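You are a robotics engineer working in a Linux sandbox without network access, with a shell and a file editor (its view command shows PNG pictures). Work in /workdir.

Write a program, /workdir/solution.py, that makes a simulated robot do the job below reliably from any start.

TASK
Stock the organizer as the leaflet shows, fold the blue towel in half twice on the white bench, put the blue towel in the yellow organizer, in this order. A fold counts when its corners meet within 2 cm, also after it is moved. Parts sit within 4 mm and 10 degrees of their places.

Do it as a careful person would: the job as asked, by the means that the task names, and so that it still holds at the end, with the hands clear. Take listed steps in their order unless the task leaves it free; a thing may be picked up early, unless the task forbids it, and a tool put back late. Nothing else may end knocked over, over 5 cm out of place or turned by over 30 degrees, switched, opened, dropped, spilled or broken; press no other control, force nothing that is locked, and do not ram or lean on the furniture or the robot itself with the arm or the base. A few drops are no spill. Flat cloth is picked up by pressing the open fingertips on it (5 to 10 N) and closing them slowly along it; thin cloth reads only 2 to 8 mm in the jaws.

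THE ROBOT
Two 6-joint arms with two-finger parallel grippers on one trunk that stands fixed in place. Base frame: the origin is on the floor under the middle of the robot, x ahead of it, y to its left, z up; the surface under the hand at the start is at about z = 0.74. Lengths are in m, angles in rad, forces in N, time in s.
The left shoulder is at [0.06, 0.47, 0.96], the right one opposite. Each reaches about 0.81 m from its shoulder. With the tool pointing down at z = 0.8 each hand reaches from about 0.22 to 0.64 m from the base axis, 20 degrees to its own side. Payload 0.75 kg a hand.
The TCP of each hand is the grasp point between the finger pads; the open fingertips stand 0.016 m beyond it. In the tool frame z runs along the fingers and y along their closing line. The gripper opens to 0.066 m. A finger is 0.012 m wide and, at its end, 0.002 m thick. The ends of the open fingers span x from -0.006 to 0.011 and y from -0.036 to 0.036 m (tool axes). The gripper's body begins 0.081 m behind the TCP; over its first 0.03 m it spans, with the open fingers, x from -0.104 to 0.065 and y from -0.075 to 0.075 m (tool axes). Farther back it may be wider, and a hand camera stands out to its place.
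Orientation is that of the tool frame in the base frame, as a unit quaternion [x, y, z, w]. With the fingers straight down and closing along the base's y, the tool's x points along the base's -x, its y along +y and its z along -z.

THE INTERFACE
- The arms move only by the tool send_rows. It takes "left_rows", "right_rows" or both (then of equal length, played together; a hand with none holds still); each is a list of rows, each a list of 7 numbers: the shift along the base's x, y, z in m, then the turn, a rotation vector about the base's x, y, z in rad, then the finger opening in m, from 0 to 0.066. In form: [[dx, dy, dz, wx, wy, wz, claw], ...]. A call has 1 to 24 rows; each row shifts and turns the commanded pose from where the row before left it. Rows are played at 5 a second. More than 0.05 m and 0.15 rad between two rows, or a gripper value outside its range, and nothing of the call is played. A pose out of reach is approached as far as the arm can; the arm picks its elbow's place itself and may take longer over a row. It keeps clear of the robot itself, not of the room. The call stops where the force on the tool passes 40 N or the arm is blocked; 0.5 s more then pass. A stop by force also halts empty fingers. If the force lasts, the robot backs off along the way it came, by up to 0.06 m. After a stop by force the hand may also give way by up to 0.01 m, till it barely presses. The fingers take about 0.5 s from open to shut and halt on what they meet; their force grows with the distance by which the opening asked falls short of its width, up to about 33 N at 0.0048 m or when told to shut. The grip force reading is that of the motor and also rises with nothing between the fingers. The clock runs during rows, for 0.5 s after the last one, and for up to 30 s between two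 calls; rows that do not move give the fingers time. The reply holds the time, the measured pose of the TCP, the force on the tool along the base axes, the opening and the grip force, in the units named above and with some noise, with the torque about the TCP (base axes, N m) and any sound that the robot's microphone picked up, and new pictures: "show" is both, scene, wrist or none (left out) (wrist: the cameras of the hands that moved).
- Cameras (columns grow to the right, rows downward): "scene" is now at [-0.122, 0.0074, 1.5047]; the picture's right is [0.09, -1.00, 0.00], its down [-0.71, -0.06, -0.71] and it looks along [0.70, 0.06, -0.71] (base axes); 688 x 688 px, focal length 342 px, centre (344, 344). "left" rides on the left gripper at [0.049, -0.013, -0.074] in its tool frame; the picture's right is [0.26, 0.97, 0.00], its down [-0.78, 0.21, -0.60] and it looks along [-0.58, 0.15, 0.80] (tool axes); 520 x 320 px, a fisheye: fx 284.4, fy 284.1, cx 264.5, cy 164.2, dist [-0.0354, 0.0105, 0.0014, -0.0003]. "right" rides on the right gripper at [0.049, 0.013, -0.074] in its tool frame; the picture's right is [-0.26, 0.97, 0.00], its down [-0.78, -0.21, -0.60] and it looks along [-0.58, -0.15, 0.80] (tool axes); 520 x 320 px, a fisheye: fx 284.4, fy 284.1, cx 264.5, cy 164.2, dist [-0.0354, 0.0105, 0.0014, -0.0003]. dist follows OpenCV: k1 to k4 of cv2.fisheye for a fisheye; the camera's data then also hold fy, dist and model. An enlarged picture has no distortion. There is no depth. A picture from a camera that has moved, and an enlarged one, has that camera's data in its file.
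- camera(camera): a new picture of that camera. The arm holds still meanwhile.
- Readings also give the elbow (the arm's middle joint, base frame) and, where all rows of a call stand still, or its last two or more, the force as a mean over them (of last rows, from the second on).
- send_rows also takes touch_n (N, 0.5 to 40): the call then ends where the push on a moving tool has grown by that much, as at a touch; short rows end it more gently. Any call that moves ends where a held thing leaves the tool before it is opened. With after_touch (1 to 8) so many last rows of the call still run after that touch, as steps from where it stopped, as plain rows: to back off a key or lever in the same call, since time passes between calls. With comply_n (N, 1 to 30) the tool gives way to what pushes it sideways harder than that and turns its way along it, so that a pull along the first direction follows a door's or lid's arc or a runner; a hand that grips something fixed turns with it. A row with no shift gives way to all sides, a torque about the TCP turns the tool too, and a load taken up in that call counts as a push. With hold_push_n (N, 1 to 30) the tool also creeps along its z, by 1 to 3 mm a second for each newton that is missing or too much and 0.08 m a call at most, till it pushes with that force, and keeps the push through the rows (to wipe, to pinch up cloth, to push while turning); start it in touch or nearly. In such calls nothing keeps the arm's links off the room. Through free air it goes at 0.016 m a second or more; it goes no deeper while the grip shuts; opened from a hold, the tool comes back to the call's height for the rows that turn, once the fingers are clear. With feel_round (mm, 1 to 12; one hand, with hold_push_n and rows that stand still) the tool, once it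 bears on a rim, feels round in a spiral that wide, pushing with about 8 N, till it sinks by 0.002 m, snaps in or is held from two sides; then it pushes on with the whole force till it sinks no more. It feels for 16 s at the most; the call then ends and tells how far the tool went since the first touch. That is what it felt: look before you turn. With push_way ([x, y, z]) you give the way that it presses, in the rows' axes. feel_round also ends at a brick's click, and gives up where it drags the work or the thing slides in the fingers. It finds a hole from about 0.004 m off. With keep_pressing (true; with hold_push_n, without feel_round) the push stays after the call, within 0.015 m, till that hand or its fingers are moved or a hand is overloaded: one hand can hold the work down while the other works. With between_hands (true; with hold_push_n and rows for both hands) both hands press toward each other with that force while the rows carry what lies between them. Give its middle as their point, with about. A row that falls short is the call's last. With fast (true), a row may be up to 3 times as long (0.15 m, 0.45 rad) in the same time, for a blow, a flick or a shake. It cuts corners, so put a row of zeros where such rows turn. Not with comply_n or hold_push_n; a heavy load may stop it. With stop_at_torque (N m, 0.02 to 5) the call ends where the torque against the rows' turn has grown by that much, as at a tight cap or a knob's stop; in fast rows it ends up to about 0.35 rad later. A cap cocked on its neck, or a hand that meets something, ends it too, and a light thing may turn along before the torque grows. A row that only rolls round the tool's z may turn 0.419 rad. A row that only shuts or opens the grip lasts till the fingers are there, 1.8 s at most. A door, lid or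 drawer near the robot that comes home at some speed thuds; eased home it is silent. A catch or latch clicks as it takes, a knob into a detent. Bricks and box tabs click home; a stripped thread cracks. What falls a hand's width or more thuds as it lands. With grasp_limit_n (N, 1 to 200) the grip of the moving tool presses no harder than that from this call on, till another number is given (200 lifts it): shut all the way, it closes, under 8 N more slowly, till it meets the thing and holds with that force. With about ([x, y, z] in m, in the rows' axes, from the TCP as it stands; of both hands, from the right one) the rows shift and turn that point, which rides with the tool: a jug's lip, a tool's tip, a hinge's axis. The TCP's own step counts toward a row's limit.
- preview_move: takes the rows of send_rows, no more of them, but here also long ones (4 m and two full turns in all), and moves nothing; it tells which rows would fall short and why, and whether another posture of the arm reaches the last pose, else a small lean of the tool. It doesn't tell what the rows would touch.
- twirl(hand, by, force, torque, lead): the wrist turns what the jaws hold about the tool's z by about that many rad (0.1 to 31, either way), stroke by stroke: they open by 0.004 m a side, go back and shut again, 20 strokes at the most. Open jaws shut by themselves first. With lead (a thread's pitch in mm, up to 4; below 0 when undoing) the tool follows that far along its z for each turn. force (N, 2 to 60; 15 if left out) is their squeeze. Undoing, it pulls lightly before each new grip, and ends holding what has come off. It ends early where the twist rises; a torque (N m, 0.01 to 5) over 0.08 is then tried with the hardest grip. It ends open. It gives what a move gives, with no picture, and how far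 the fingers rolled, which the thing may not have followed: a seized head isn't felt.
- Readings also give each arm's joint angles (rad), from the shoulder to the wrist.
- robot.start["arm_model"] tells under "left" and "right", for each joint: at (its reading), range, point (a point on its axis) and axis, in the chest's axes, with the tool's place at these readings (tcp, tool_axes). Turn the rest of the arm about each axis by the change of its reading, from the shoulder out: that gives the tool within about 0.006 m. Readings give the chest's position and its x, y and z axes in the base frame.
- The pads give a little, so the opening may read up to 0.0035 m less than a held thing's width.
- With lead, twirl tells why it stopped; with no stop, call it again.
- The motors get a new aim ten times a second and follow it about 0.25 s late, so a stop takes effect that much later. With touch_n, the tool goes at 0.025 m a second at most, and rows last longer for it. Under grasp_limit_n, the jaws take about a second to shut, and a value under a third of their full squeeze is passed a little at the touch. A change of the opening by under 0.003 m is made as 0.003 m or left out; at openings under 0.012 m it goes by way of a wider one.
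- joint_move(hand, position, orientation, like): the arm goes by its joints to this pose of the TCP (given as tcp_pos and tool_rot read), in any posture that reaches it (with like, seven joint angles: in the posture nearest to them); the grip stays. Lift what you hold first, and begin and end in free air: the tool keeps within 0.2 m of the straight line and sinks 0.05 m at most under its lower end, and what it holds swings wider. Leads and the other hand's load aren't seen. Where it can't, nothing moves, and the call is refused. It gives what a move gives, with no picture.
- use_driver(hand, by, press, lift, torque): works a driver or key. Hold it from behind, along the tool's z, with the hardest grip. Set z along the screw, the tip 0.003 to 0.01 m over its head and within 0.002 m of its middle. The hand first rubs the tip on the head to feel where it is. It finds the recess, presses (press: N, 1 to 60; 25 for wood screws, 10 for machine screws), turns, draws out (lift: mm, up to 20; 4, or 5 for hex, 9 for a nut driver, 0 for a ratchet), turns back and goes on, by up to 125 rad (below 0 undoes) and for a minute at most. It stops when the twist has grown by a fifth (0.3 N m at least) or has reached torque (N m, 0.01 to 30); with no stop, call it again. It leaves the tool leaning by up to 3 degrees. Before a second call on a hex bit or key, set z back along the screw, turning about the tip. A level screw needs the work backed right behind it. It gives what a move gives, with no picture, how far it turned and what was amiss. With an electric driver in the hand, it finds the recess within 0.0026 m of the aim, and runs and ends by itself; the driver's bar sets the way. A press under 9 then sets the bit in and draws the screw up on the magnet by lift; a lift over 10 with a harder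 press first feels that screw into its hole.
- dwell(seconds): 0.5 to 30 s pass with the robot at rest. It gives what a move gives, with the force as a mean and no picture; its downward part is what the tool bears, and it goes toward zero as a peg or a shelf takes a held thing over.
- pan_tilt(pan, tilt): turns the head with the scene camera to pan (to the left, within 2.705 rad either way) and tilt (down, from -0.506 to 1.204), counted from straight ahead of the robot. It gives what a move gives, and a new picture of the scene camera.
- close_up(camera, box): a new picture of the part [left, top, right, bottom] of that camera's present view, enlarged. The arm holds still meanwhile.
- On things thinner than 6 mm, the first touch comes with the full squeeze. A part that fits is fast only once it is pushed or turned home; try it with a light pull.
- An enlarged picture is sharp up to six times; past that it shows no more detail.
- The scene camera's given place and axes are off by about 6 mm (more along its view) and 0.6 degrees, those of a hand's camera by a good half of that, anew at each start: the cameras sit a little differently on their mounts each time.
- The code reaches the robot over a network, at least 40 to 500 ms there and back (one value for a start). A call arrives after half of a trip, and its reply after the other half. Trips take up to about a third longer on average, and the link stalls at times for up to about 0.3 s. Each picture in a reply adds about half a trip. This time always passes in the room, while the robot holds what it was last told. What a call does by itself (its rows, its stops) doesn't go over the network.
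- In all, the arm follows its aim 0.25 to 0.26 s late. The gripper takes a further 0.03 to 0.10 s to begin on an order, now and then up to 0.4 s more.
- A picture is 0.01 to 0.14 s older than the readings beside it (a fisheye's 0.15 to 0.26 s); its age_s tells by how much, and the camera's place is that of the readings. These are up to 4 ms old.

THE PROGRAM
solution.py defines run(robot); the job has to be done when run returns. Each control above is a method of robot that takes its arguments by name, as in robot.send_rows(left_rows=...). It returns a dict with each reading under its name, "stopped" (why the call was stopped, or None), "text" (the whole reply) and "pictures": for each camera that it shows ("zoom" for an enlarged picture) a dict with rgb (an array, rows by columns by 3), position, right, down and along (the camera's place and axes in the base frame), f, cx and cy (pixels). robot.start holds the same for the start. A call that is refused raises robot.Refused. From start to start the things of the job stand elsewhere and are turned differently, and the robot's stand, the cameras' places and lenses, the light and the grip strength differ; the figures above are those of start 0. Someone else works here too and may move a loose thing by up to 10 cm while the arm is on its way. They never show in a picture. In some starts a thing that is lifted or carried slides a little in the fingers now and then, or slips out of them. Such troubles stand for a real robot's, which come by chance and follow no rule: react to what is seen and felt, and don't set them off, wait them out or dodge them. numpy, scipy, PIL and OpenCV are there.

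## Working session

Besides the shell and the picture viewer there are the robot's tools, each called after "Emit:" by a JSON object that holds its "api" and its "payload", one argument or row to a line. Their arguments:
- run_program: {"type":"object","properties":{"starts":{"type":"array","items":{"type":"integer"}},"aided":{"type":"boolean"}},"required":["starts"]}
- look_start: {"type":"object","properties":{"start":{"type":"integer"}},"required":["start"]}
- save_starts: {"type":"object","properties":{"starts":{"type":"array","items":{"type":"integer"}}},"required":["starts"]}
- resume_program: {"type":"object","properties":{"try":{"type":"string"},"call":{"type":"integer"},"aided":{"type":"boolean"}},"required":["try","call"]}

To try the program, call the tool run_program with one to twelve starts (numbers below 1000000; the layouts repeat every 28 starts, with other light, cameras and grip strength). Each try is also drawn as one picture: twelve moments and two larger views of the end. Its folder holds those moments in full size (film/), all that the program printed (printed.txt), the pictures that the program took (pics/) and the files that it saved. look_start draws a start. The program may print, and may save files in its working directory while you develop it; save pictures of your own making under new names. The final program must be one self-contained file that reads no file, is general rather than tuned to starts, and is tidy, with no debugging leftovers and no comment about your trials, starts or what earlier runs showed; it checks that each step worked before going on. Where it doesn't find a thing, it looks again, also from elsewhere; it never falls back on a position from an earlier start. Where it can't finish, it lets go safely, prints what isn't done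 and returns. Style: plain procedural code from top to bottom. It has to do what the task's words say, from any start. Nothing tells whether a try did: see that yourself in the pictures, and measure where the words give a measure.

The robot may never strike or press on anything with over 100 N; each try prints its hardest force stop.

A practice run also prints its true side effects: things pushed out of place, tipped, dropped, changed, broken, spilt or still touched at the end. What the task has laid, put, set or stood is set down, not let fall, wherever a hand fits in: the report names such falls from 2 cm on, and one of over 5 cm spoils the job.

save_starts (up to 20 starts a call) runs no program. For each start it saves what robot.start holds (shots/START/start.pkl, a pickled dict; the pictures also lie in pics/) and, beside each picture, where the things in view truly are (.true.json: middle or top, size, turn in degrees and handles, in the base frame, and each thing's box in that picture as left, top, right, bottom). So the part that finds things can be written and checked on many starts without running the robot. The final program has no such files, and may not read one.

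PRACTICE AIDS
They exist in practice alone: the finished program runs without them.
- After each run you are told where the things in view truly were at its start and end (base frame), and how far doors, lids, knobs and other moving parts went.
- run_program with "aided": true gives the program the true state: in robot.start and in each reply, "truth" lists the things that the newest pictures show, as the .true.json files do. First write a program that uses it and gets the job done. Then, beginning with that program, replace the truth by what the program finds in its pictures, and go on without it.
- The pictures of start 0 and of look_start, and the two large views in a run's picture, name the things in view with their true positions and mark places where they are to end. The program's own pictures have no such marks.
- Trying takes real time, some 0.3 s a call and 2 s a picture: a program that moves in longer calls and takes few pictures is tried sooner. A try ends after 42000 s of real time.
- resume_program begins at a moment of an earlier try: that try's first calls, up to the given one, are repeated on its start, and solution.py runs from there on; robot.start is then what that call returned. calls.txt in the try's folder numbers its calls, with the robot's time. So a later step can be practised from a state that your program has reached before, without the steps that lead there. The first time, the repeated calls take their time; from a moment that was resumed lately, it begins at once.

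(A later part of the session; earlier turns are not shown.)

```bash
cd /workdir; ls; ls dev | head -100; wc -l solution.py final.py dev/p*.py
```

```text
__pycache__
cache
dev
final.py
pics
runs
shots
sol_121.py
solution.py
start0
view
an1.py
an2.py
an3.py
an4.py
an5.py
an6.py
an7.py
an8.py
b.sh
base.py
c1.py
c2.py
c3.py
c4.py
c5.py
cal0.py
cal1.py
chain.py
chain2.py
chain3.py
cloth.py
copt.py
cr.py
crop.py
cz.py
dg.py
e1.py
e10.py
e11.py
e12.py
e13.py
e14.py
e15.py
e16.py
e17.py
e18.py
e19.py
e2.py
e20.py
e21.py
e22.py
e23.py
e24.py
e25.py
e27.py
e28.py
e29.py
e3.py
e30.py
e31.py
e32.py
e33.py
e34.py
e35.py
e36.py
e37.py
e38.py
e39.py
e4.py
e40.py
e41.py
e42.py
e43.py
e44.py
e45.py
e46.py
e47.py
e48.py
e49.py
e5.py
e50.py
e51.py
e52.py
e6.py
e60.py
e7.py
e70.py
e8.py
e9.py
en.py
f1v.py
f2t.py
f2u.py
f2v.py
fac.py
g2.py
gr.py
jit.py
js.py
js2.py
kin0.py
kv.py
ld.py
le.py
lib.py
mm.py
mock.py
mont.py
motion.py
mv.py
  2834 solution.py
  2865 final.py
     7 dev/p0_head.py
   470 dev/p1_core.py
   447 dev/p2_see.py
   575 dev/p3_stock.py
   137 dev/p4_slide.py
   928 dev/p5_towel.py
   298 dev/p6_fold.py
    80 dev/p7_main.py
    16 dev/pg.py
    22 dev/pick.py
     8 dev/pm.py
    22 dev/pr.py
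  8709 total
```

```bash
cd /workdir/dev; cat p7_main.py p6_fold.py
```

```text
# ---------------------------------------------------------------- the job

def get_ready(robot):
    """Calibrates, learns the bench's colour and finds its edges. Returns the right hand's views of it."""
    cameras = calibrate(robot)
    follow(robot, {hand: line(hand, tcp(hand), (tcp(hand)[0] + 0.1 * UP, tool(0)), 0.045) for hand in ARM})
    follow(robot, {hand: line(hand, tcp(hand), parked(hand), 0.045) for hand in ARM})
    WHITE.update(scene=white_of(SCENE['bench']), left=white_of(cameras['left']), right=white_of(cameras['right']))
    find_bench([read_view(camera, 'scene') for camera in SCENE['bench']])
    fingers = cv2.dilate(ARM['right']['fingers'].astype(np.uint8), np.ones((5, 5)))
    return [read_view(camera, 'right', fingers) for camera in cameras['right']]


def map_obstacles(robot):
    """Notes where the organizer stands now, and what the hands have to keep clear of while they handle the towel."""
    find_organizer_again(robot, ORGANIZER['pose'][:2])
    TOP['towel'] = False
    TOP['heights'] = widened(height_map(), 0.012)


def stow_towel(robot):
    """Folds the towel and puts it in the tray, and once more if it comes apart on the way. Tells whether it lies there folded."""
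    map_obstacles(robot)
    while fold_towel(robot):
        map_obstacles(robot)
        if put_towel_in(robot) and folded_in_tray(robot):
            return True
    return False


def let_go_safely(robot):
    """Lowers what the hands hold till it is borne, opens them and raises them."""
    set_towel_down(robot)
    for hand, arm in ARM.items():
        if arm['grip'] == 0 and arm['width'] > 0.0008:
            position, axes = tcp(hand)
            move(robot, hand, at(position, min(position[2], WALL + TIP)), axes, 0.02, touch_n=12)
        if arm['grip'] < OPEN:
            hold_still(robot, hand, [min(arm['width'] + 0.015, OPEN)] * 2)
        if tcp(hand)[0][2] < BENCH + 0.15:
            lift(robot, hand, 0.1, 0.02)
    for nipple in in_state('held'):
        nipple['state'] = 'lost'


def persevere(robot, step, *arguments):
    """Carries out a step, and after a trouble lets go and begins it anew. Returns its result, or None."""
    for _ in range(3):
        try:
            return step(robot, *arguments)
        except (GiveUp, robot.Refused, ValueError, IndexError) as trouble:
            print(f'Trouble in {step.__name__}: {trouble}')
            log('TROUBLE', __import__('traceback').format_exc())
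            let_go_safely(robot)
    return None


def last_look(robot):
    """Takes the hands clear and sees whether the nipples still stand in their holes."""
    check_nipples(robot, look_over_bench(robot))


def run(robot):
    note(robot.start)
    stowed, in_place, way_back = False, True, []
    hand_views = persevere(robot, get_ready)
    if hand_views is not None:
        persevere(robot, stock_organizer, hand_views)
    if 'pose' in ORGANIZER:
        log('STOCKED', len(in_state('seated'))); log_truth()
        persevere(robot, make_room, way_back)
        stowed = persevere(robot, stow_towel)
        in_place = persevere(robot, slide_back, way_back)
        persevere(robot, last_look)
    undone = [f'the {nipple["name"]} is not in its hole' for nipple in NIPPLES if nipple['state'] != 'seated']
    undone += ['the towel does not lie folded in the organizer'] * (not stowed)
    undone += ['the organizer is not back in its place'] * (not in_place)
    print('Not done: ' + '; '.join(undone) + '.' if undone else 'Done.')


# ---------------------------------------------------------------- folding the towel

# By the number of layers: how far from its sides the towel is pinched, and how far the hands part again as it hangs.
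INSET, TAUT = {1: 0.016, 2: 0.02}, {1: 0.01, 2: 0.003}
PATIENCE = 8000    # the time after which the folding is not begun anew


def lies_as(outline, length, breadth):
    """The corners of the towel, if it lies flat, so long ahead and so broad across. Else None."""
    corners, missing, crooked = fit_sides(outline)
    log('   fit', length, breadth, corners is not None and (mm(side_lengths(corners)), mm(missing), mm(crooked), mm(corners[0])))
    flat = crooked < 0.008 and missing.max() < 0.016
    return corners if flat and np.abs(side_lengths(corners) - [breadth, length, breadth, length] - 0.003).max() < 0.0135 else None


def folded_once(robot):
    """The corners of the towel, if it lies folded in half with its ends meeting at the near side. Else None."""
    corners = lies_as(look_at_towel(robot), LONG / 2, SHORT)
    return corners if corners is not None and all(norm(spread_at(robot, corners, k)) < 0.015 for k in (0, 3)) else None


def folded_twice(robot):
    """Whether the towel lies folded in four with its corners meeting at the near left. Halves that lie askew widen the near side."""
    corners = lies_as(look_at_towel(robot), SHORT / 2, LONG / 2 - 0.0025)
    if corners is None:
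        return False
    near, _, far, _ = side_lengths(corners)
    return norm(np.maximum(spread_at(robot, corners, 3), [near - far - 0.005, 0])) < 0.0175


def side_grip(hand, point, along, opening, lean=0):
    """A hand's pinch on this point near the towel's side. Or None."""
    for yaw in bearing(-SIDE[hand] * along) + SIDE[hand] * np.array([0, 0.15, 0.3]):
        pose = level_tips(hand, at(point, CLOTH + 0.001), yaw, lean, 0.95)
        if pose is not None:
            return {'pose': pose, 'yaw': yaw, 'lean': np.arcsin(pose[1][:2, 2] @ heading(yaw)), 'opening': opening, 'drift': (0, 0)}
    return None


def flat_half(outline):
    """The middles of the towel's long sides, if it is spread lengthwise and its near half lies flat. Else None."""
    corners = sorted(outline_corners(outline), key=lambda corner: corner['point'][0])
    for pair in ({'right': right, 'left': left} for right in corners for left in corners if left is not right):
        inward = frame_of(pair)[1]
        within = LONG / 2 + 0.02 - (outline - pair['right']['point']) @ inward
        if (abs(turn_for(pair)) > 0.5 or abs(edge_length(pair) - SHORT + 0.002) > 0.012 or within.min() > 0.1 - LONG / 2
                or area_of(outline) < 0.78 * SHORT * LONG):
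            continue
        half = outline[within > 0]
        found, missing, crooked = fit_sides(np.vstack([half, half + 2 * within[within > 0, None] * inward]))
        ends = [0, 3]
        log('   half', ends, mm(edge_length(pair)), crooked < 1 and (mm(missing[ends]), mm(crooked)), mm(np.ptp(within)))
        if crooked < 0.0075 and missing[ends].max() < 0.02:
            for hand, point in zip(('right', 'left'), found[ends]):
                side = outline[np.argmin(norm(outline - point - LONG / 2 * inward))]
                pair[hand] = {'point': point + (LONG / 2 + 0.002) * unit(side - point)}
            return pair
    return None


def middle_grips(pair, layers):
    """Both hands' pinches on the line between two points of the towel's sides, leaning apart as much as they need. Or None."""
    (along, ahead), best = frame_of(pair), (0.014, None)
    nearer = {'left': 0.001, 'right': 0.001 if layers == 1 else -0.003}
    for leans in ([(0, 0)], [(0.25, 0.6), (0.25, 0.72), (0.35, 0.72)])[layers - 1]:
        grips = {hand: side_grip(hand, pair[hand]['point'] - SIDE[hand] * INSET[layers] * along - nearer[hand] * ahead, along, 0.05, lean)
                 for hand, lean in zip(('left', 'right'), leans)}
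        gap = hands_gap(grips['left']['pose'], grips['right']['pose']) if all(grips.values()) else 0
        if best[0] < min(gap - 0.002, 0.018):
            best = (gap, grips)
    return best[1]


def fold_across(robot, pair, layers):
    """Lifts the towel by the line between the middles of its sides and lays both halves down with their ends toward the robot.
    Tells whether it did."""
    along, grips = frame_of(pair)[0], middle_grips(pair, layers)
    for hand, camera in hover(robot, grips).items():
        beyond = edge_in(camera, pair[hand]['point'], bearing(SIDE[hand] * along), CLOTH + 0.002 * (hand == 'right' and layers == 2))
        shift, (position, axes) = np.clip(beyond or 0, -0.006, 0.012) * SIDE[hand] * along, grips[hand]['pose']
        pair[hand]['point'], grips[hand]['pose'] = pair[hand]['point'] + shift, (position + at(shift, 0), axes)
    if layers == 2: log('  first', gathers(True))  #dev
    if layers == 1:
        gather(robot, grips, 12)
        held = all(map(holds_cloth, ARM))
    else:
        held = all(gather_twofold(robot, hand, grips[hand]) for hand in ('left', 'right'))
    if not held:
        let_go(robot, [hand for hand in ARM if 'tip' in ARM[hand]], 0.05)
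        return False
    if layers == 2: log('  gathered', gathers())  #dev
    log('   middle', layers, *[mm(tips(hand) - at(pair[hand]['point'], BENCH)) for hand in ARM], [round(float(ARM[hand]['lean']), 2) for hand in ARM], mm(span()), mm(edge_length(pair)), [ARM[hand]['width'] for hand in ARM])
    peek(robot, 'pinched%d' % layers, at_=at((pair['left']['point'] + pair['right']['point']) / 2, CLOTH), half=0.2)  #dev
    return lay_by_crease(robot, pair, (LONG if layers == 1 else SHORT) / 2 - 0.005, layers)


def lay_by_crease(robot, pair, hang, layers):
    """Lifts the towel, which the hands hold on the crease between two points, and lays it down with its ends toward the robot.
    Tells whether they held it to the end."""
    along, breadth = frame_of(pair)[0], edge_length(pair)
    width = breadth - 2 * INSET[layers] + TAUT[layers]
    beyond = hang + (0.03 if gap_in_front() else 0.14)
    ends = {hand: tips(hand)[:2] + SIDE[hand] * along * (width - span()) / 2 for hand in ARM}
    if not (lead_cloth(robot, {hand: [[*ends[hand], BENCH + z, bearing(-SIDE[hand] * along)] for z in (0.04, hang + 0.015)] for hand in ARM}, 0.025)
            and lay_over_edge(robot, hang, width, fold_corner()[1] + breadth / 2, beyond, 0.45 * (layers - 1))):
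        spread_towel(robot)
        return False
    log('LAID', layers, '-', spread4() if layers == 2 else mm(pair_gap()), true_gaps(), mm(span()), mm(width))
    peek(robot, 'landed%d' % layers, at_=at(TOWEL['middle'], CLOTH), half=0.2)
    open_along(robot, np.array([1, 0]))
    leave_cloth(robot, list(ARM))
    TOWEL['loose'] = np.pi if layers == 1 else 3 * np.pi / 4
    return True


def open_along(robot, way):
    """Opens both hands while they go on a little way, which leaves the cloth lying."""
    send(robot, {hand: [(share * at(0.012 * way, 0.004), DOWN) for share in (0, 0.2, 0.6, 1, 1)] for hand in ARM},
         {hand: [0.012, 0.035, 0.05, 0.06] for hand in ARM})


def curling(hand, point, inward, side, bite, roll, lean=0):
    """The grip on an edge: the finger on one side rests on the towel, the other comes up to it along the bench. Or None."""
    yaw, opening = wrap(bearing(inward) - side * np.pi / 2), bite + 0.014
    pose = level_tips(hand, at(point + (bite - opening / 2) * inward, CLOTH + 0.001), yaw, lean, 0.95)
    return pose and {'pose': rolled(pose, yaw, side * roll), 'yaw': yaw, 'lean': np.arcsin(pose[1][:2, 2] @ heading(yaw)), 'opening': opening,
                     'drift': opening / 2 * inward}


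def side_middles(corners):
    return {'right': {'point': corners[:2].mean(0)}, 'left': {'point': corners[2:].mean(0)}}


def fold_again(robot, corners):
    """Turns the folded towel so that its open side faces left, and folds it across. Tells whether it did."""
    axis = bearing(corners[3] + corners[2] - corners[0] - corners[1])
    for _ in range(4):
        if abs(axis) < 0.3 and middle_grips(side_middles(corners), 2) is not None:
            return fold_across(robot, side_middles(corners), 2)
        if not wheel(robot, corners.mean(0), axis, 0.1, fold_corner() + [SHORT / 2 - 0.03, LONG / 4 - 0.005], -axis - 0.03):
            break
        corners, TOWEL['loose'] = lies_as(look_at_towel(robot), SHORT, LONG / 2), np.pi / 2
        snap('turned'); log('  TURNED', true_gaps(), corners is not None)
        if corners is None:
            break
        axis = bearing(corners[1] + corners[2] - corners[0] - corners[3])
    return False


def open_towel(robot, outline):
    """Does one thing toward laying the towel flat: pulls it into the free, drags it by a corner, or spreads it from two corners or from one point."""
    (score, pair), share = best_pair(outline), area_of(outline) / (SHORT * LONG)
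    if share > 0.6 and score < 0.5 and TOWEL['pulls'] < 3 and pull_clear(robot, outline):
        snap('pull %.2f' % score)
        TOWEL['pulls'] += 1
        return
    TOWEL['tries'] += 1
    folded, hopeful = TOWEL['loose'] is not None, TOWEL['tries'] < 7
    enough = 0.2 if folded else max(0.28 * 0.75 ** len(TOWEL['drags']) * np.interp(share, [0.55, 0.8], [1, 0.4]), 0.1)
    drag = plan_drag(outline) if hopeful and score < enough and TOWEL['fresh'] and len(TOWEL['drags']) < 4 else None
    if drag is not None:
        snap('drag %.2f' % score, [(drag['corner']['point'], drag['end'])])
        return drag_towel(robot, drag)
    take, TOWEL['pulls'] = take_top_corner if folded else take_corner, 0
    if hopeful and score > enough:
        snap('pair %.2f' % score, [(pair['right']['point'], pair['left']['point'])])
        if take(robot, 'right', pair['right'], turn_for(pair)) and not take(robot, 'left', corner_again(robot, pair['left']), turn_for(pair)):
            return smooth_out(robot, ['right'])
    else:
        snap('hang %.2f' % score)
        TOWEL['tries'] = 0
        take_anywhere(robot, outline, take)
    spread_towel(robot)


def fold_towel(robot):
    """Opens the towel and folds it twice, till the folds come out right. Tells whether they did."""
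    failed = 0
    while CLOCK['time'] < PATIENCE:
        outline = look_at_towel(robot)
        log('LOOK', 'area %.2f' % (area_of(outline) / (SHORT * LONG)))
        pair = flat_half(outline)
        if pair is None or middle_grips(pair, 1) is None or failed > 1:
            failed = 0
            open_towel(robot, outline)
            continue
        snap('fold')
        if not fold_across(robot, pair, 1):
            failed += 1
            if failed == 1:
                pull_clear(robot, look_at_towel(robot))
            continue
        corners = folded_once(robot)
        TOWEL['tries'] = TOWEL['tries'] + 2 if corners is None else 0
        snap('F1'); log('FOLD1', true_gaps(), corners is not None)
        if corners is not None and fold_again(robot, corners):
            good = folded_twice(robot)
            snap('F2'); log('FOLD2', spread4(), true_gaps(), good)
            if good:
                return True
    return False


# ---------------------------------------------------------------- putting the towel away

TRAY, HALF_TRAY = np.array([0.055, 0]), np.array([0.106, 0.123])


def tray_entry():
    """The heading over the tray's nearest free wall, and how far that wall is from the tray's middle."""
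    walls = ((-np.pi / 2, HALF_TRAY[1]), (np.pi, HALF_TRAY[0]), (np.pi / 2, HALF_TRAY[1]))
    return min(((wrap(ORGANIZER['pose'][2] + way), half) for way, half in walls), key=lambda wall: abs(wall[0] + np.pi / 2))


def turn_to(robot, outline, front, goal, place):
    """Shoves the folded towel to a place, with the side that faces the heading front toward the heading goal.
    Returns its outline and that side's heading."""
    for _ in range(3):
        middle, _, _, angle = box_of(outline)
        front += wrap(4 * (angle - front)) / 4
        turn = wrap(goal - front)
        if abs(turn) < 0.22 and norm(place - middle) < 0.035:
            break
        if not any(shove(robot, middle, middle + share * (place - middle), turn) for share in (1, 0.7, 0.4, 0)):
            shove(robot, middle, place, 0)
            turn = 0
        outline, front = look_at_towel(robot), front + turn
        log('  TURNED', true_gaps(), box_of(outline))
    return outline, front + wrap(4 * (box_of(outline)[3] - front)) / 4


def crease_grip(point, front, bite=0.02, roll=0.2):
    return curling('right', point, -heading(front), 1, bite, roll)


def take_crease(robot, outline, front, bite, roll):
    """Takes the folded towel by the very edge of the crease that faces this heading. Tells whether it holds it."""
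    middle, way = box_of(outline)[0], heading(front)
    point = middle + ((outline - middle) @ way)[np.abs(cross(way, outline - middle)) < 0.01].max() * way
    grip = crease_grip(point, front, bite, roll)
    beyond = grip and edge_in(hover(robot, {'right': grip})['right'], point, front, CLOTH + 0.005)
    log('   crease', beyond, bite, roll)
    grip = None if beyond is None else crease_grip(point + beyond * way, front, bite, roll)
    return grip is not None and close_on_cloth(robot, {'right': grip}, 8, 0.006, GENTLY)


def draw_into_tray(robot, depth):
    """Draws the held towel, which is so deep, over the wall into the tray and lets go."""
    (entry, half), tray = tray_entry(), on_organizer(TRAY + [0.012, 0], 0)[:2]
    peek(robot, 'T1', ['right'])
    end = min(depth / 2 - 0.02, half - 0.05)
    stations = ((-half - 0.027, 0.8), (-0.05, 0.8), (end, 0.78), (end, FLOOR + 0.014))
    lead_cloth(robot, {'right': [[*tips('right')[:2], 0.785, ARM['right']['yaw']]]
                       + [[*(tray + along * heading(entry)), z, entry + np.pi / 2] for along, z in stations]}, 0.012)
    peek(robot, 'T3', ['right'])
    let_go(robot, ['right'], 0.036)
    TOWEL.update(middle=tray, loose=entry + 3 * np.pi / 4)


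def beyond_tray(outline):
    """How far the outline reaches over the tray's walls."""
    return (np.abs(in_organizer(outline) - TRAY) - HALF_TRAY).max()


def put_towel_in(robot):
    """Puts the folded towel, whose last crease faces ahead, in the tray. Tells whether it lies within the walls."""
    front, outline = 0, look_at_towel(robot)
    for bite, roll in ((0.02, 0.2), (0.024, 0.12), (0.028, 0.06), (0.028, 0.02)) * 2:
        (entry, half), tray, middle = tray_entry(), on_organizer(TRAY, 0)[:2], box_of(outline)[0]
        if beyond_tray(outline) < 0.018:
            return True
        if beyond_tray(middle[None]) < -0.03:
            shove(robot, middle, tray, 0, FLOOR + 0.002)
        else:
            if organizer_gap(outline).min() > -0.02:
                place = tray - (half + 0.125) * heading(entry)
                while crease_grip(place + 0.11 * heading(entry) + [0.02, 0.02], entry) is None and place[0] > 0.4:
                    place = place - [0.01, 0]
                outline, front = turn_to(robot, outline, front, entry, place)
                snap('staged')
                TOWEL['loose'] = front + 3 * np.pi / 4
            front += wrap(4 * (box_of(outline)[3] - front)) / 4
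            if take_crease(robot, outline, front, bite, roll):
                draw_into_tray(robot, np.ptp(outline @ heading(front)))
        outline = look_at_towel(robot)
        snap('T', mid=(0.52, -0.15)); log('PUT', true_gaps(), box_of(outline), mm(beyond_tray(outline)))
    return beyond_tray(outline) < 0.018


def folded_in_tray(robot):
    """Whether the towel's corners still meet."""
    outline = look_at_towel(robot)
    corners = fit_sides(outline)[0]
    if corners is None or not 0.85 < 4 * area_of(outline) / (SHORT * LONG) < 1.2:
        return False
    return norm(spread_at(robot, corners, np.argmax(corners @ heading(TOWEL['loose'])), FLOOR + 0.002)) < 0.0175
```

```bash
cd /workdir/dev; sed -n 380,575p p3_stock.py
```

```text
    offset, axes = turn @ (position - nipple['middle']), turn @ axes
    rest_at(nipple, row)
    position = nipple['middle'] + offset
    hand_views.clear()
    hold_still(robot, hand, [opening])
    if travel(robot, hand, (position + 0.022 * UP, axes), height_map(nipple)):
        aim(robot, hand, PADS, position + axes @ PADS, 0.0012)
        move(robot, hand, position, axes, 0.012)
        aim(robot, hand, PADS, position + axes @ PADS, 0.0012)
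        hold_still(robot, hand, [0, 0])
    log('    shut w', ARM[hand]['width'], mm(tcp(hand)[0] - position, 1))
    if not holding(hand, nipple):
        let_go_of(robot, hand, nipple, 'lost')
        return None
    plan['pick'] = position, axes = tcp(hand)
    nipple['state'] = 'held'
    middle, axis = (nipple['middle'] - position) @ axes * [1, 0, 1], unit(nipple['axis'] @ axes * [1, 0, 1])
    return middle, axis * np.copysign(1, axis @ plan['put'][1][2])


def let_go_of(robot, hand, nipple, state):
    hold_still(robot, hand, [opening_for(nipple)])
    lift(robot, hand, 0.04, 0.02)
    nipple['state'] = state


def stand(robot, hand, nipple, held, axes, spot):
    """Stands the held nipple on the bench or in the tray."""
    foot = at(spot, ground(spot))
    travel(robot, hand, upright_at(nipple, held, axes, foot + 0.02 * UP), height_map(), nipple_outline(nipple, *held))
    if not holding(hand, nipple):
        return let_go_of(robot, hand, nipple, 'lost')
    held = look_at_held(robot, hand, nipple, held)[1]
    move(robot, hand, *upright_at(nipple, held, axes, foot + 0.007 * UP), 0.008)
    lift(robot, hand, foot[2] - 0.002 - point_of(hand, foot_of(nipple, held))[2], 0.004)
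    rest_at(nipple, point_of(hand, foot_of(nipple, held))[:2])
    log('    stood', mm(point_of(hand, foot_of(nipple, held)) - foot, 1))
    let_go_of(robot, hand, nipple, 'loose')


def lay(robot, hand, nipple, held, pose):
    """Lays the held nipple down, with the tool in this pose."""
    travel(robot, hand, (pose[0] + 0.02 * UP, pose[1]), height_map(), nipple_outline(nipple, *held))
    move(robot, hand, *pose, 0.006)
    rest_at(nipple, np.r_[point_of(hand, held[0])[:2], bearing(tcp(hand)[1] @ held[1])])
    let_go_of(robot, hand, nipple, 'loose' if holding(hand, nipple) else 'lost')


def rake(robot, nipple):
    """Rolls a nipple that lies out of the hands' reach toward the robot with the fingertips. Tells whether there was room."""
    TOP['heights'] = widened(height_map(nipple), 0.006)
    middle, opening = at(nipple['middle'], ground(nipple['middle']) + 0.006), min(nipple['length'] - 0.016, 0.05)
    for hand in ARM if nipple['axis'][2] < 0.7 else ():
        way = np.cross(UP, nipple['axis'])
        way *= np.copysign(1, way @ (middle - SHOULDER[hand]))
        pose, stroke = level_tips(hand, middle + 0.045 * way, bearing(way), 0.3, 0.95), np.outer(np.arange(0, 0.085, 0.008), -way)
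        swept = nipple_outline(nipple, nipple['middle'], nipple['axis']) + 0.75 * stroke[:, None]
        if (pose is not None and sunk(TOP['heights'], gripper_points(opening), pose[0] + stroke, pose[1]).max() < 0
                and height_at(TOP['heights'], swept).max() < middle[2]):
            log('RAKE', hand)
            if travel(robot, hand, pose, height_map(), grip=opening):
                follow(robot, {hand: [(position, pose[1]) for position in pose[0] + stroke]})
            lift(robot, hand, 0.04, 0.02)
            return True
    return False


def sinks_in(robot, hand, foot, target):
    """Lowers the foot of a held nipple through a target in a hole's mouth, but no further than makes a light push on the rim.
    Tells whether it went in."""
    def height():
        return point_of(hand, foot)[2] - target[2]

    for _ in range(3):
        if height() > 0.008:
            lower(robot, hand, foot, height() - 0.006)
    arm = target - SHOULDER[hand]
    aim(robot, hand, foot, target, 0.0004, UP - at(arm, 0) * arm[2] / (arm[:2] @ arm[:2]))
    if norm((point_of(hand, foot) - target)[:2]) > 0.008:
        return False
    out = rot_z(bearing(arm))  #dev
    log('      aimed', mm((point_of(hand, foot) - target) @ out, 1), ARM[hand]['force'])
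    lag, sent, give = 0, 0, np.interp(norm(tcp(hand)[0] - HAND * tcp(hand)[1][:, 2] - SHOULDER[hand]), [0.45, 0.58], [0.0055, 0.009])
    start = height()
    while lag < give and height() > -0.0055:
        before, step = height(), 0.0035 + 0.5 * max(height(), 0)
        lower(robot, hand, foot, step)
        sent += step
        lag += (step - before + height()) * (1 if abs(height()) < 0.003 else 0.5)
        log('      sink', mm((point_of(hand, foot) - target) @ out, 1), mm(lag, 1), ARM[hand]['force'])
    if height() > -0.0055:
        lower(robot, hand, foot, start - height() - sent - 0.004)
        return False
    return True


def measure_hole(robot, hand, nipple, held, axes):
    """Brings the held nipple over its hole, by way of a pose from which that shows. Returns what fit_block does."""
    ways = heading(np.linspace(0, 2 * np.pi, 16, endpoint=False)).T
    empty = [other for other in NIPPLES if other['state'] != 'seated']
    rims = on_organizer(np.vstack([other['place'] + 1.2 * other['hole'] * ways for other in empty]), BLOCK + 0.001)
    worth = np.repeat([0.065 if other is nipple else 0.03 for other in empty], len(ways))
    over = upright_at(nipple, held, axes, on_organizer(nipple['place'], BLOCK + 0.018))
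    aside = look_pose(hand, over, nipple, rims, worth, ARM[hand]['width'], nipple_outline(nipple, *held))
    views = []
    for pose in [aside, over][int(norm(aside[0] - over[0]) < 0.001):]:
        if holding(hand, nipple) and norm(tcp(hand)[0] - pose[0]) > 0.01:
            travel(robot, hand, pose, height_map(), nipple_outline(nipple, *held))
        if not holding(hand, nipple):
            return None, held
        view, held = look_at_held(robot, hand, nipple, held)
        views.append(view)
    return fit_block(views, nipple), held


def seat(robot, hand, nipple, held, axes):
    """Lowers the held nipple into its hole. Returns how it sits in the fingers if it is still held."""
    mouth = None
    for attempt, nudge in enumerate(NUDGES):
        h0, m0 = held, on_organizer(nipple['place'], BLOCK) if mouth is None else mouth  #dev
        if attempt % 3 == 0:
            measured, held = measure_hole(robot, hand, nipple, held, axes)
        else:
            view, held = look_at_held(robot, hand, nipple, held)
            measured = fit_block([view], nipple)
        if not holding(hand, nipple):
            return let_go_of(robot, hand, nipple, 'lost')
        log('    over', None if measured is None else mm(measured[0] - m0, 1), 'dfoot', mm(foot_of(nipple, held) - foot_of(nipple, h0), 1))
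        if measured is not None:
            mouth = measured[0]
            place_organizer(measured[1])
        elif attempt % 3 == 0:
            break
        foot = foot_of(nipple, held)
        move(robot, hand, *upright_at(nipple, held, axes, mouth + 0.011 * UP), 0.006)
        if sinks_in(robot, hand, foot, mouth + rot_z(bearing(mouth - SHOULDER[hand]))[:, :2] @ nudge):
            log('       True', attempt)
            lift(robot, hand, mouth[2] - BLOCK + FLOOR + 0.003 - point_of(hand, foot)[2], 0.005)
            held = look_at_held(robot, hand, nipple, held)[1]
            log('      end', mm(point_of(hand, foot_of(nipple, held)) - mouth, 1), ARM[hand]['force'])
            if point_of(hand, foot_of(nipple, held))[2] < mouth[2] - 0.008:
                nipple.update(middle=seat_of(nipple), axis=UP)
                return let_go_of(robot, hand, nipple, 'seated')
        lift(robot, hand, mouth[2] + 0.018 - point_of(hand, foot_of(nipple, held))[2], 0.008)
    return held


def move_nipple(robot, nipple, plan, hand_views):
    hand, origin = plan['hand'], nipple['middle']
    log('MOVE', nipple['name'], hand, 'cost %.1f' % plan['cost'], GRIPS[plan['grip']], plan['then'], plan.get('spot', ''))
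    park(robot, 'left' if hand == 'right' else 'right')
    hand_views.clear()
    held = take(robot, nipple, plan, hand_views)
    if held is None:
        return
    if plan['then'] == 'lying':
        lay(robot, hand, nipple, held, plan['put'])
    elif plan['then'] == 'standing':
        stand(robot, hand, nipple, held, plan['put'][1], plan['spot'])
    else:
        held = seat(robot, hand, nipple, held, plan['put'][1])
        if held is not None:
            log('BACK')
            nipple['failed'].append(plan['grip'])
            stand(robot, hand, nipple, held, plan['pick'][1], origin)
            look_over_bench(robot)


def stock_organizer(robot, hand_views):
    """Puts the nipples into their holes. Those that aren't found or can't be gripped are tried again after the others."""
    views = look_over_bench(robot)
    find_nipples(views + hand_views, ['standing'])
    log('FOUND', ORGANIZER, LEAFLET); log_truth()
    for _ in range(4):
        missing = 0
        for _ in range(50):
            if len(in_state('lost')) > missing:
                search_nipples(robot, hand_views)
                log('SEARCH'); log_truth()
                missing = len(in_state('lost'))
            if not in_state('loose'):
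                break
            nipple, plan = next_move()
            nipple['moves'] += 1
            if plan is not None and nipple['moves'] <= 10:
                move_nipple(robot, nipple, plan, hand_views)
                continue
            log('NOPLAN', nipple['name'])
            if nipple['moves'] > 10 or not rake(robot, nipple):
                nipple['not_at'].append(nipple['middle'][:2])
            nipple['state'] = 'lost'
        check_nipples(robot, look_over_bench(robot))
        if len(in_state('seated')) == len(NIPPLES):
            return
        for nipple in NIPPLES:
            nipple.update(not_at=[], moves=0)
```

```bash
cd /workdir/dev; sed -n 1,260p p2_see.py
```

```text
# ---------------------------------------------------------------- the things on the bench

FLOOR, BLOCK, WALL = 0.744, 0.764, 0.77      # heights of the organizer
HALF_ORGANIZER = np.array([0.165, 0.128])    # its x runs from the labels to the tray
THREAD = 0.0129                              # the length of a nipple's threaded ends
KINDS = {'brass': {'radius': 0.0106, 'bore': 0.0077, 'row': -0.130, 'hole': 0.01165},
         'black': {'radius': 0.0132, 'bore': 0.0103, 'row': -0.077, 'hole': 0.0143}}

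# As the leaflet has it: brass in the front row, then black in the back row, each from 1.5 in at the left to 4 in.
NIPPLES = [dict(KINDS[kind], kind=kind, name=f'{1.5 + size / 2:g} in {kind} nipple', length=0.0254 * (1.5 + size / 2),
                place=np.array([KINDS[kind]['row'], 0.1 - 0.04 * size]), state='lost', middle=None, axis=UP,
                failed=[], not_at=[], moves=0)
           for kind in KINDS for size in range(6)]
HOLES = np.array([nipple['place'] for nipple in NIPPLES])
ORGANIZER, LEAFLET, TOP, WHITE = {}, {}, {}, {}


def on_organizer(local, z, pose=None):
    """Points given in the organizer's axes, for one pose (x, y, yaw) of it or many."""
    x, y, yaw = np.moveaxis(np.asarray(ORGANIZER['pose'] if pose is None else pose), -1, 0).reshape(
        (3,) + np.shape(pose)[:-1] + (1,) * (np.ndim(local) - 1))
    a, b = np.moveaxis(np.asarray(local), -1, 0)
    return np.stack(np.broadcast_arrays(x + a * np.cos(yaw) - b * np.sin(yaw), y + a * np.sin(yaw) + b * np.cos(yaw), z), -1)


def in_organizer(points):
    return (points[..., :2] - ORGANIZER['pose'][:2]) @ rot_z(ORGANIZER['pose'][2])[:2, :2]


def organizer_gap(points):
    outside = np.abs(in_organizer(points)) - HALF_ORGANIZER
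    return norm(np.maximum(outside, 0)) + np.minimum(outside.max(-1), 0)


def organizer_corners(poses=None):
    return on_organizer(HALF_ORGANIZER * [[1, 1], [-1, -1], [1, -1], [-1, 1]], BENCH, poses)[..., :2]


def at_leaflet(points):
    """How far points lie behind the leaflet's lower edge, and how far to the side of its middle."""
    behind, aside = np.moveaxis((points[..., :2] - LEAFLET['pose'][:2]) @ rot_z(LEAFLET['pose'][2])[:2, :2], -1, 0)
    return behind, np.abs(aside)


def leaflet_gap(points):
    behind, aside = at_leaflet(points)
    return np.maximum(-behind, aside - 0.21)


def ground(points):
    """The height of what a thing would rest on at these points."""
    return np.where(organizer_gap(points) > 0, BENCH, np.where(in_organizer(points)[..., 0] < -0.055, BLOCK, FLOOR))


def seat_of(nipple):
    return on_organizer(nipple['place'], FLOOR + nipple['length'] / 2)


# ---------------------------------------------------------------- reading pictures

def ramp(values, zero, one):
    return np.clip((values - zero) / (one - zero), 0, 1)


def white_of(cameras):
    colours = np.vstack([camera['rgb'][::4, ::4].reshape(-1, 3) for camera in cameras]) + 1.0
    colours = colours[np.ptp(colours, axis=1) < 0.3 * colours.max(1)]
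    return np.median(colours[colours.mean(1) > 0.5 * np.percentile(colours.mean(1), 90)], 0).astype(np.float32)


def read_view(camera, source, hidden=None, exposure=1.0):
    """Adds the picture's colours relative to the bench's, and how pale, yellow, dark and grey each pixel is."""
    colour = cv2.GaussianBlur(camera['rgb'].astype(np.float32), (0, 0), 0.8) / (exposure * WHITE[source])
    light = colour.mean(2)
    warmth = (colour[..., 0] - colour[..., 2]) / (colour[..., 0] + colour[..., 2] + 0.1)
    yellow = ramp(warmth, 0.14, 0.3)
    dark = ramp(light, 0.38 - 0.03 * yellow, 0.28 - 0.06 * yellow)
    pale = ramp(light, 0.55, 0.68) * (1 - yellow) * ramp(warmth, -0.15, -0.08)
    classes = np.dstack([pale, yellow * (1 - dark), dark, np.maximum(1 - pale - dark - yellow * (1 - dark), 0)])
    seen = np.ones_like(light) if hidden is None else 1 - hidden.astype(np.float32)
    return dict(camera, colour=np.dstack([colour, seen]), classes=classes * seen[..., None])


# Cross sections of a finger: z, its least and most x, and its least and most y counted from the pad.
FINGER = np.array([(0.016, -0.004, 0.008, 0.0, 0.003), (-0.034, -0.024, 0.022, 0.006, 0.02), (-0.081, -0.026, 0.026, 0.008, 0.028)])


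def finger_points(opening, side):
    return np.array([(x, side * (opening / 2 + y), z) for z in np.linspace(0.016, -0.081, 17)
                     for x0, x1, y0, y1 in [[np.interp(-z, -FINGER[:, 0], FINGER[:, k]) for k in range(1, 5)]]
                     for x in np.linspace(x0, x1, 4) for y in (y0, y1)])


def finger_hulls(opening):
    return [points[points[:, 2] > -0.05] for points in (finger_points(opening, side) for side in (-1, 1))]


def hand_look(robot, hand):
    return read_view(hand_view(robot, hand), hand, covered(ARM[hand]['camera'], finger_hulls(ARM[hand]['width']), 2))


def blanked(view, clouds):
    seen = 1 - covered(view, clouds)[..., None]
    return dict(view, colour=view['colour'] * seen, classes=view['classes'] * seen)


def bench_only(view):
    """The view with the leaflet and what lies beyond the bench faded out, and the organizer's bright faces counting as pale."""
    places = on_level(view['pos'], rays(view, np.stack(np.meshgrid(*map(np.arange, view['rgb'].shape[1::-1])), -1)))
    behind, aside = at_leaflet(places)
    beyond = (bench_margin(places) < -0.003) | ((behind > 0) & (aside < 0.215 + 0.6 * behind))
    bright = view['classes'][..., 1] * ramp(view['colour'][..., 0], 0.8, 0.95) * (organizer_gap(places) < 0.03)
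    classes = view['classes'] + bright[..., None] * np.float32([1, -1, 0, 0])
    return dict(view, classes=np.where(beyond[..., None], view['colour'][..., 3:] * np.float32([0.2, 0, 0, 0]), classes))


def exposure_of(camera):
    """How much brighter than usual the bench is in a picture of the scene camera."""
    grid = level_grid((0.42, 0), 0.6, 0.01)[40:-35]
    colours = (sample(camera, grid) / WHITE['scene'])[bench_margin(grid) > 0.02]
    lights = colours[(np.ptp(colours, axis=1) < 0.12) & (colours.min(1) > 0.6)].mean(1)
    return float(np.median(lights)) if len(lights) > 50 else 1.0


def scene_look(robot, middle, half, height=0.02):
    camera = scene_zoom(robot, at(middle, BENCH + height), half)
    return read_view(camera, 'scene', exposure=exposure_of(camera))


def climb(score, start, steps, rounds=4):
    """Goes uphill on a function that scores many parameter rows at once, with ever shorter steps."""
    moves = np.array(np.meshgrid(*[[0, -1, 1]] * len(start))).reshape(len(start), -1).T
    best, steps = np.array(start, float), np.array(steps, float)
    for _ in range(rounds):
        for _ in range(8):
            scores = score(best + moves * steps)
            best = best + moves[np.argmax(scores)] * steps
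            if np.argmax(scores) == 0:
                break
        steps = steps / 2
    return best, scores.max()


def edge_strength(view, points, outward):
    """The change in colour across contours, and whether both of their sides are in sight."""
    inside, outside = (sample(view, points + way * outward, view['colour']) for way in (-1, 1))
    return (outside - inside)[..., :3], np.minimum(inside[..., 3], outside[..., 3]) > 0.99


# ---------------------------------------------------------------- finding the bench, the organizer and the leaflet

def find_bench(views):
    """Finds the near, left and right edges of the bench's top, each as a point and the way inward from it."""
    grid = level_grid((0.55, 0.1), 0.9, 0.004)[115:-170]
    pale = np.max([sample(view, grid, view['classes'])[..., 0] for view in views], axis=0) > 0.5
    _, labels, stats, _ = cv2.connectedComponentsWithStats(cv2.morphologyEx(pale.astype(np.uint8), cv2.MORPH_OPEN, np.ones((5, 5))))
    points = grid[np.isin(labels, 1 + np.flatnonzero(stats[1:, 4] > 2000)), :2]
    yaw = min(np.radians(np.arange(-10, 10.1, 0.25)),
              key=lambda yaw: np.mean(points @ heading(yaw)) - np.percentile(points @ heading(yaw), 0.3))
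    TOP['inward'] = np.array([heading(yaw), heading(yaw + np.pi / 2), heading(yaw - np.pi / 2)])
    TOP['edges'] = np.percentile(points @ TOP['inward'].T, 0.1, axis=0)


def bench_margin(points):
    return (points[..., :2] @ TOP['inward'].T - TOP['edges']).min(-1)


def organizer_pattern(local):
    holes = np.min([norm(local - nipple['place']) - nipple['hole'] for nipple in NIPPLES], axis=0)
    outside = (np.abs(local) - HALF_ORGANIZER).max(-1)
    return np.select([holes < 0, outside < 0, outside < 0.024], [-3.0, 1.0, -1.5], 0.0).astype(np.float32)


def organizer_likeness(view, points):
    classes, colour = sample(view, points, view['classes']), sample(view, points, view['colour'])
    return classes[..., 1] * (2 * ramp(colour[..., 0], 0.75, 0.95) - 1) - classes[..., 0]


def about_block(pose, rows):
    """The organizer's pose, shifted and turned about the middle of its holes by each of these rows."""
    yaw = pose[2] + rows[:, 2]
    return np.column_stack([pose[:2] + rows[:, :2] + 0.1 * (heading(yaw).T - heading(pose[2])), yaw])


def fit_holes(view, pose, turn):
    """Lays the holes' rims on their edges in a picture. Returns the organizer's pose and the rims' contrast."""
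    ways = heading(np.linspace(0, 2 * np.pi, 24, endpoint=False)).T
    rims = np.vstack([nipple['place'] + nipple['hole'] * ways for nipple in NIPPLES])
    outward = on_organizer(0.0008 * np.tile(ways, (len(NIPPLES), 1)), 0, (0, 0, pose[2]))

    def score(rows):
        change, seen = edge_strength(view, on_organizer(rims, BLOCK, about_block(pose, rows)), outward)
        return (np.clip(change[..., 0], -0.2, 0.7) * seen).sum(1) / max(seen[0].sum(), 24)

    best, contrast = max((climb(score, [x, y, 0], [0.0015, 0.0015, turn], 5) for x in (-0.002, 0.002) for y in (-0.002, 0.002)),
                         key=lambda fit: fit[1])
    return about_block(pose, best[None])[0], contrast


def fit_block(views, nipple):
    """Measures the holes' rims from close by. Returns the mouth of the nipple's hole and the organizer's pose, or None."""
    pose, contrast = fit_holes(views[0], ORGANIZER['pose'], 0)
    if contrast < 0.05 or norm(pose - ORGANIZER['pose']) > 0.015:
        return None
    ways = heading(np.linspace(0, 2 * np.pi, 32, endpoint=False)).T
    mouth, empty = on_organizer(nipple['place'], BLOCK, pose), [other for other in NIPPLES if other['state'] != 'seated']
    rims = on_organizer(np.vstack([other['place'] + other['hole'] * ways for other in empty] * len(views)), BLOCK, pose) - mouth
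    outward = on_organizer(np.tile(ways, (len(empty) * len(views), 1)), 0, (0, 0, pose[2]))
    eyes = np.repeat([view['pos'] for view in views], len(rims) // len(views), axis=0)
    usual, across = np.array([0.003, 0.003, 0.002, 0.008, 0.008, 0.01]), np.arange(-0.003, 0.00301, 0.0001)

    def placed(x):
        return mouth + x[:3] + rims @ rot(x[3:]).T

    x = np.zeros(6)
    for _ in range(3):
        strips = np.split(placed(x)[:, None] + across[:, None] * outward[:, None], len(views))
        colour = np.vstack([sample(view, strip, view['colour']) for view, strip in zip(views, strips)])
        rise = colour[:, 8:, 0] - colour[:, :-8, 0]
        clear = (colour[..., 3].min(1) > 0.99) & (rise.max(1) > 0.05)
        if clear.sum() < (40 if len(views) == 1 else 20):
            return None
        weights = np.maximum(rise - 0.6 * rise.max(1, keepdims=True), 1e-9)
        edges = placed(x) + (weights @ across[4:-4] / weights.sum(1))[:, None] * outward
        normals = unit(np.cross(np.cross(UP, outward), edges - eyes))
        fit = least_squares(lambda x: np.r_[((placed(x) - edges) * normals).sum(1)[clear] / 0.0002, x / usual], x,
                            loss='soft_l1', x_scale=usual)
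        x = fit.x
    if np.median(np.abs(fit.fun)) > 1.5:
        return None
    yaw = pose[2] + x[5]
    return mouth + x[:3], np.r_[on_organizer(-nipple['place'], 0, np.r_[mouth[:2] + x[:2], yaw])[:2], yaw]


def bore_shows(view, nipple, tops):
    """How much of a nipple's dark bore shows, for each of these places of its top."""
    bore, rim = (sample(view, tops[:, None] + np.array(ring(0, radius, range(0, 360, 30)))[:, ::-1], view['classes'])[..., 2].mean(1)
                 for radius in (0.6 * nipple['bore'], nipple['radius'] - 0.001))
    return bore - rim * (nipple['kind'] == 'brass')


def fit_bores(view, pose):
    """Lays the seated nipples' tops on their bores in a picture. Returns the organizer's pose and how much of them shows."""
    shifts = np.arange(-0.016, 0.0161, 0.002)
    poses = about_block(pose, np.array(np.meshgrid(shifts, shifts, np.arange(-0.08, 0.081, 0.016))).reshape(3, -1).T)
    shown = np.mean([bore_shows(view, nipple, on_organizer(nipple['place'], FLOOR + nipple['length'], poses))
                     for nipple in in_state('seated')], axis=0)
    return poses[shown > shown.max() - 0.04].mean(0), shown.max()


def find_organizer(view):
    """The organizer's pose, or None: roughly by its colour, then by its holes or by the nipples that stand in them."""
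    grid = level_grid((0.5, -0.08), 0.56, 0.004, BLOCK)[25:-25]
    likeness, matches = organizer_likeness(view, grid), []
    patch = level_grid((0.002, 0.002), 0.236, 0.004)[..., :2]
    for yaw in np.radians(np.arange(-180, 180, 3)):
        pattern = organizer_pattern(patch @ rot_z(yaw)[:2, :2])
        _, score, _, (column, row) = cv2.minMaxLoc(cv2.matchTemplate(likeness, pattern, cv2.TM_CCORR))
```

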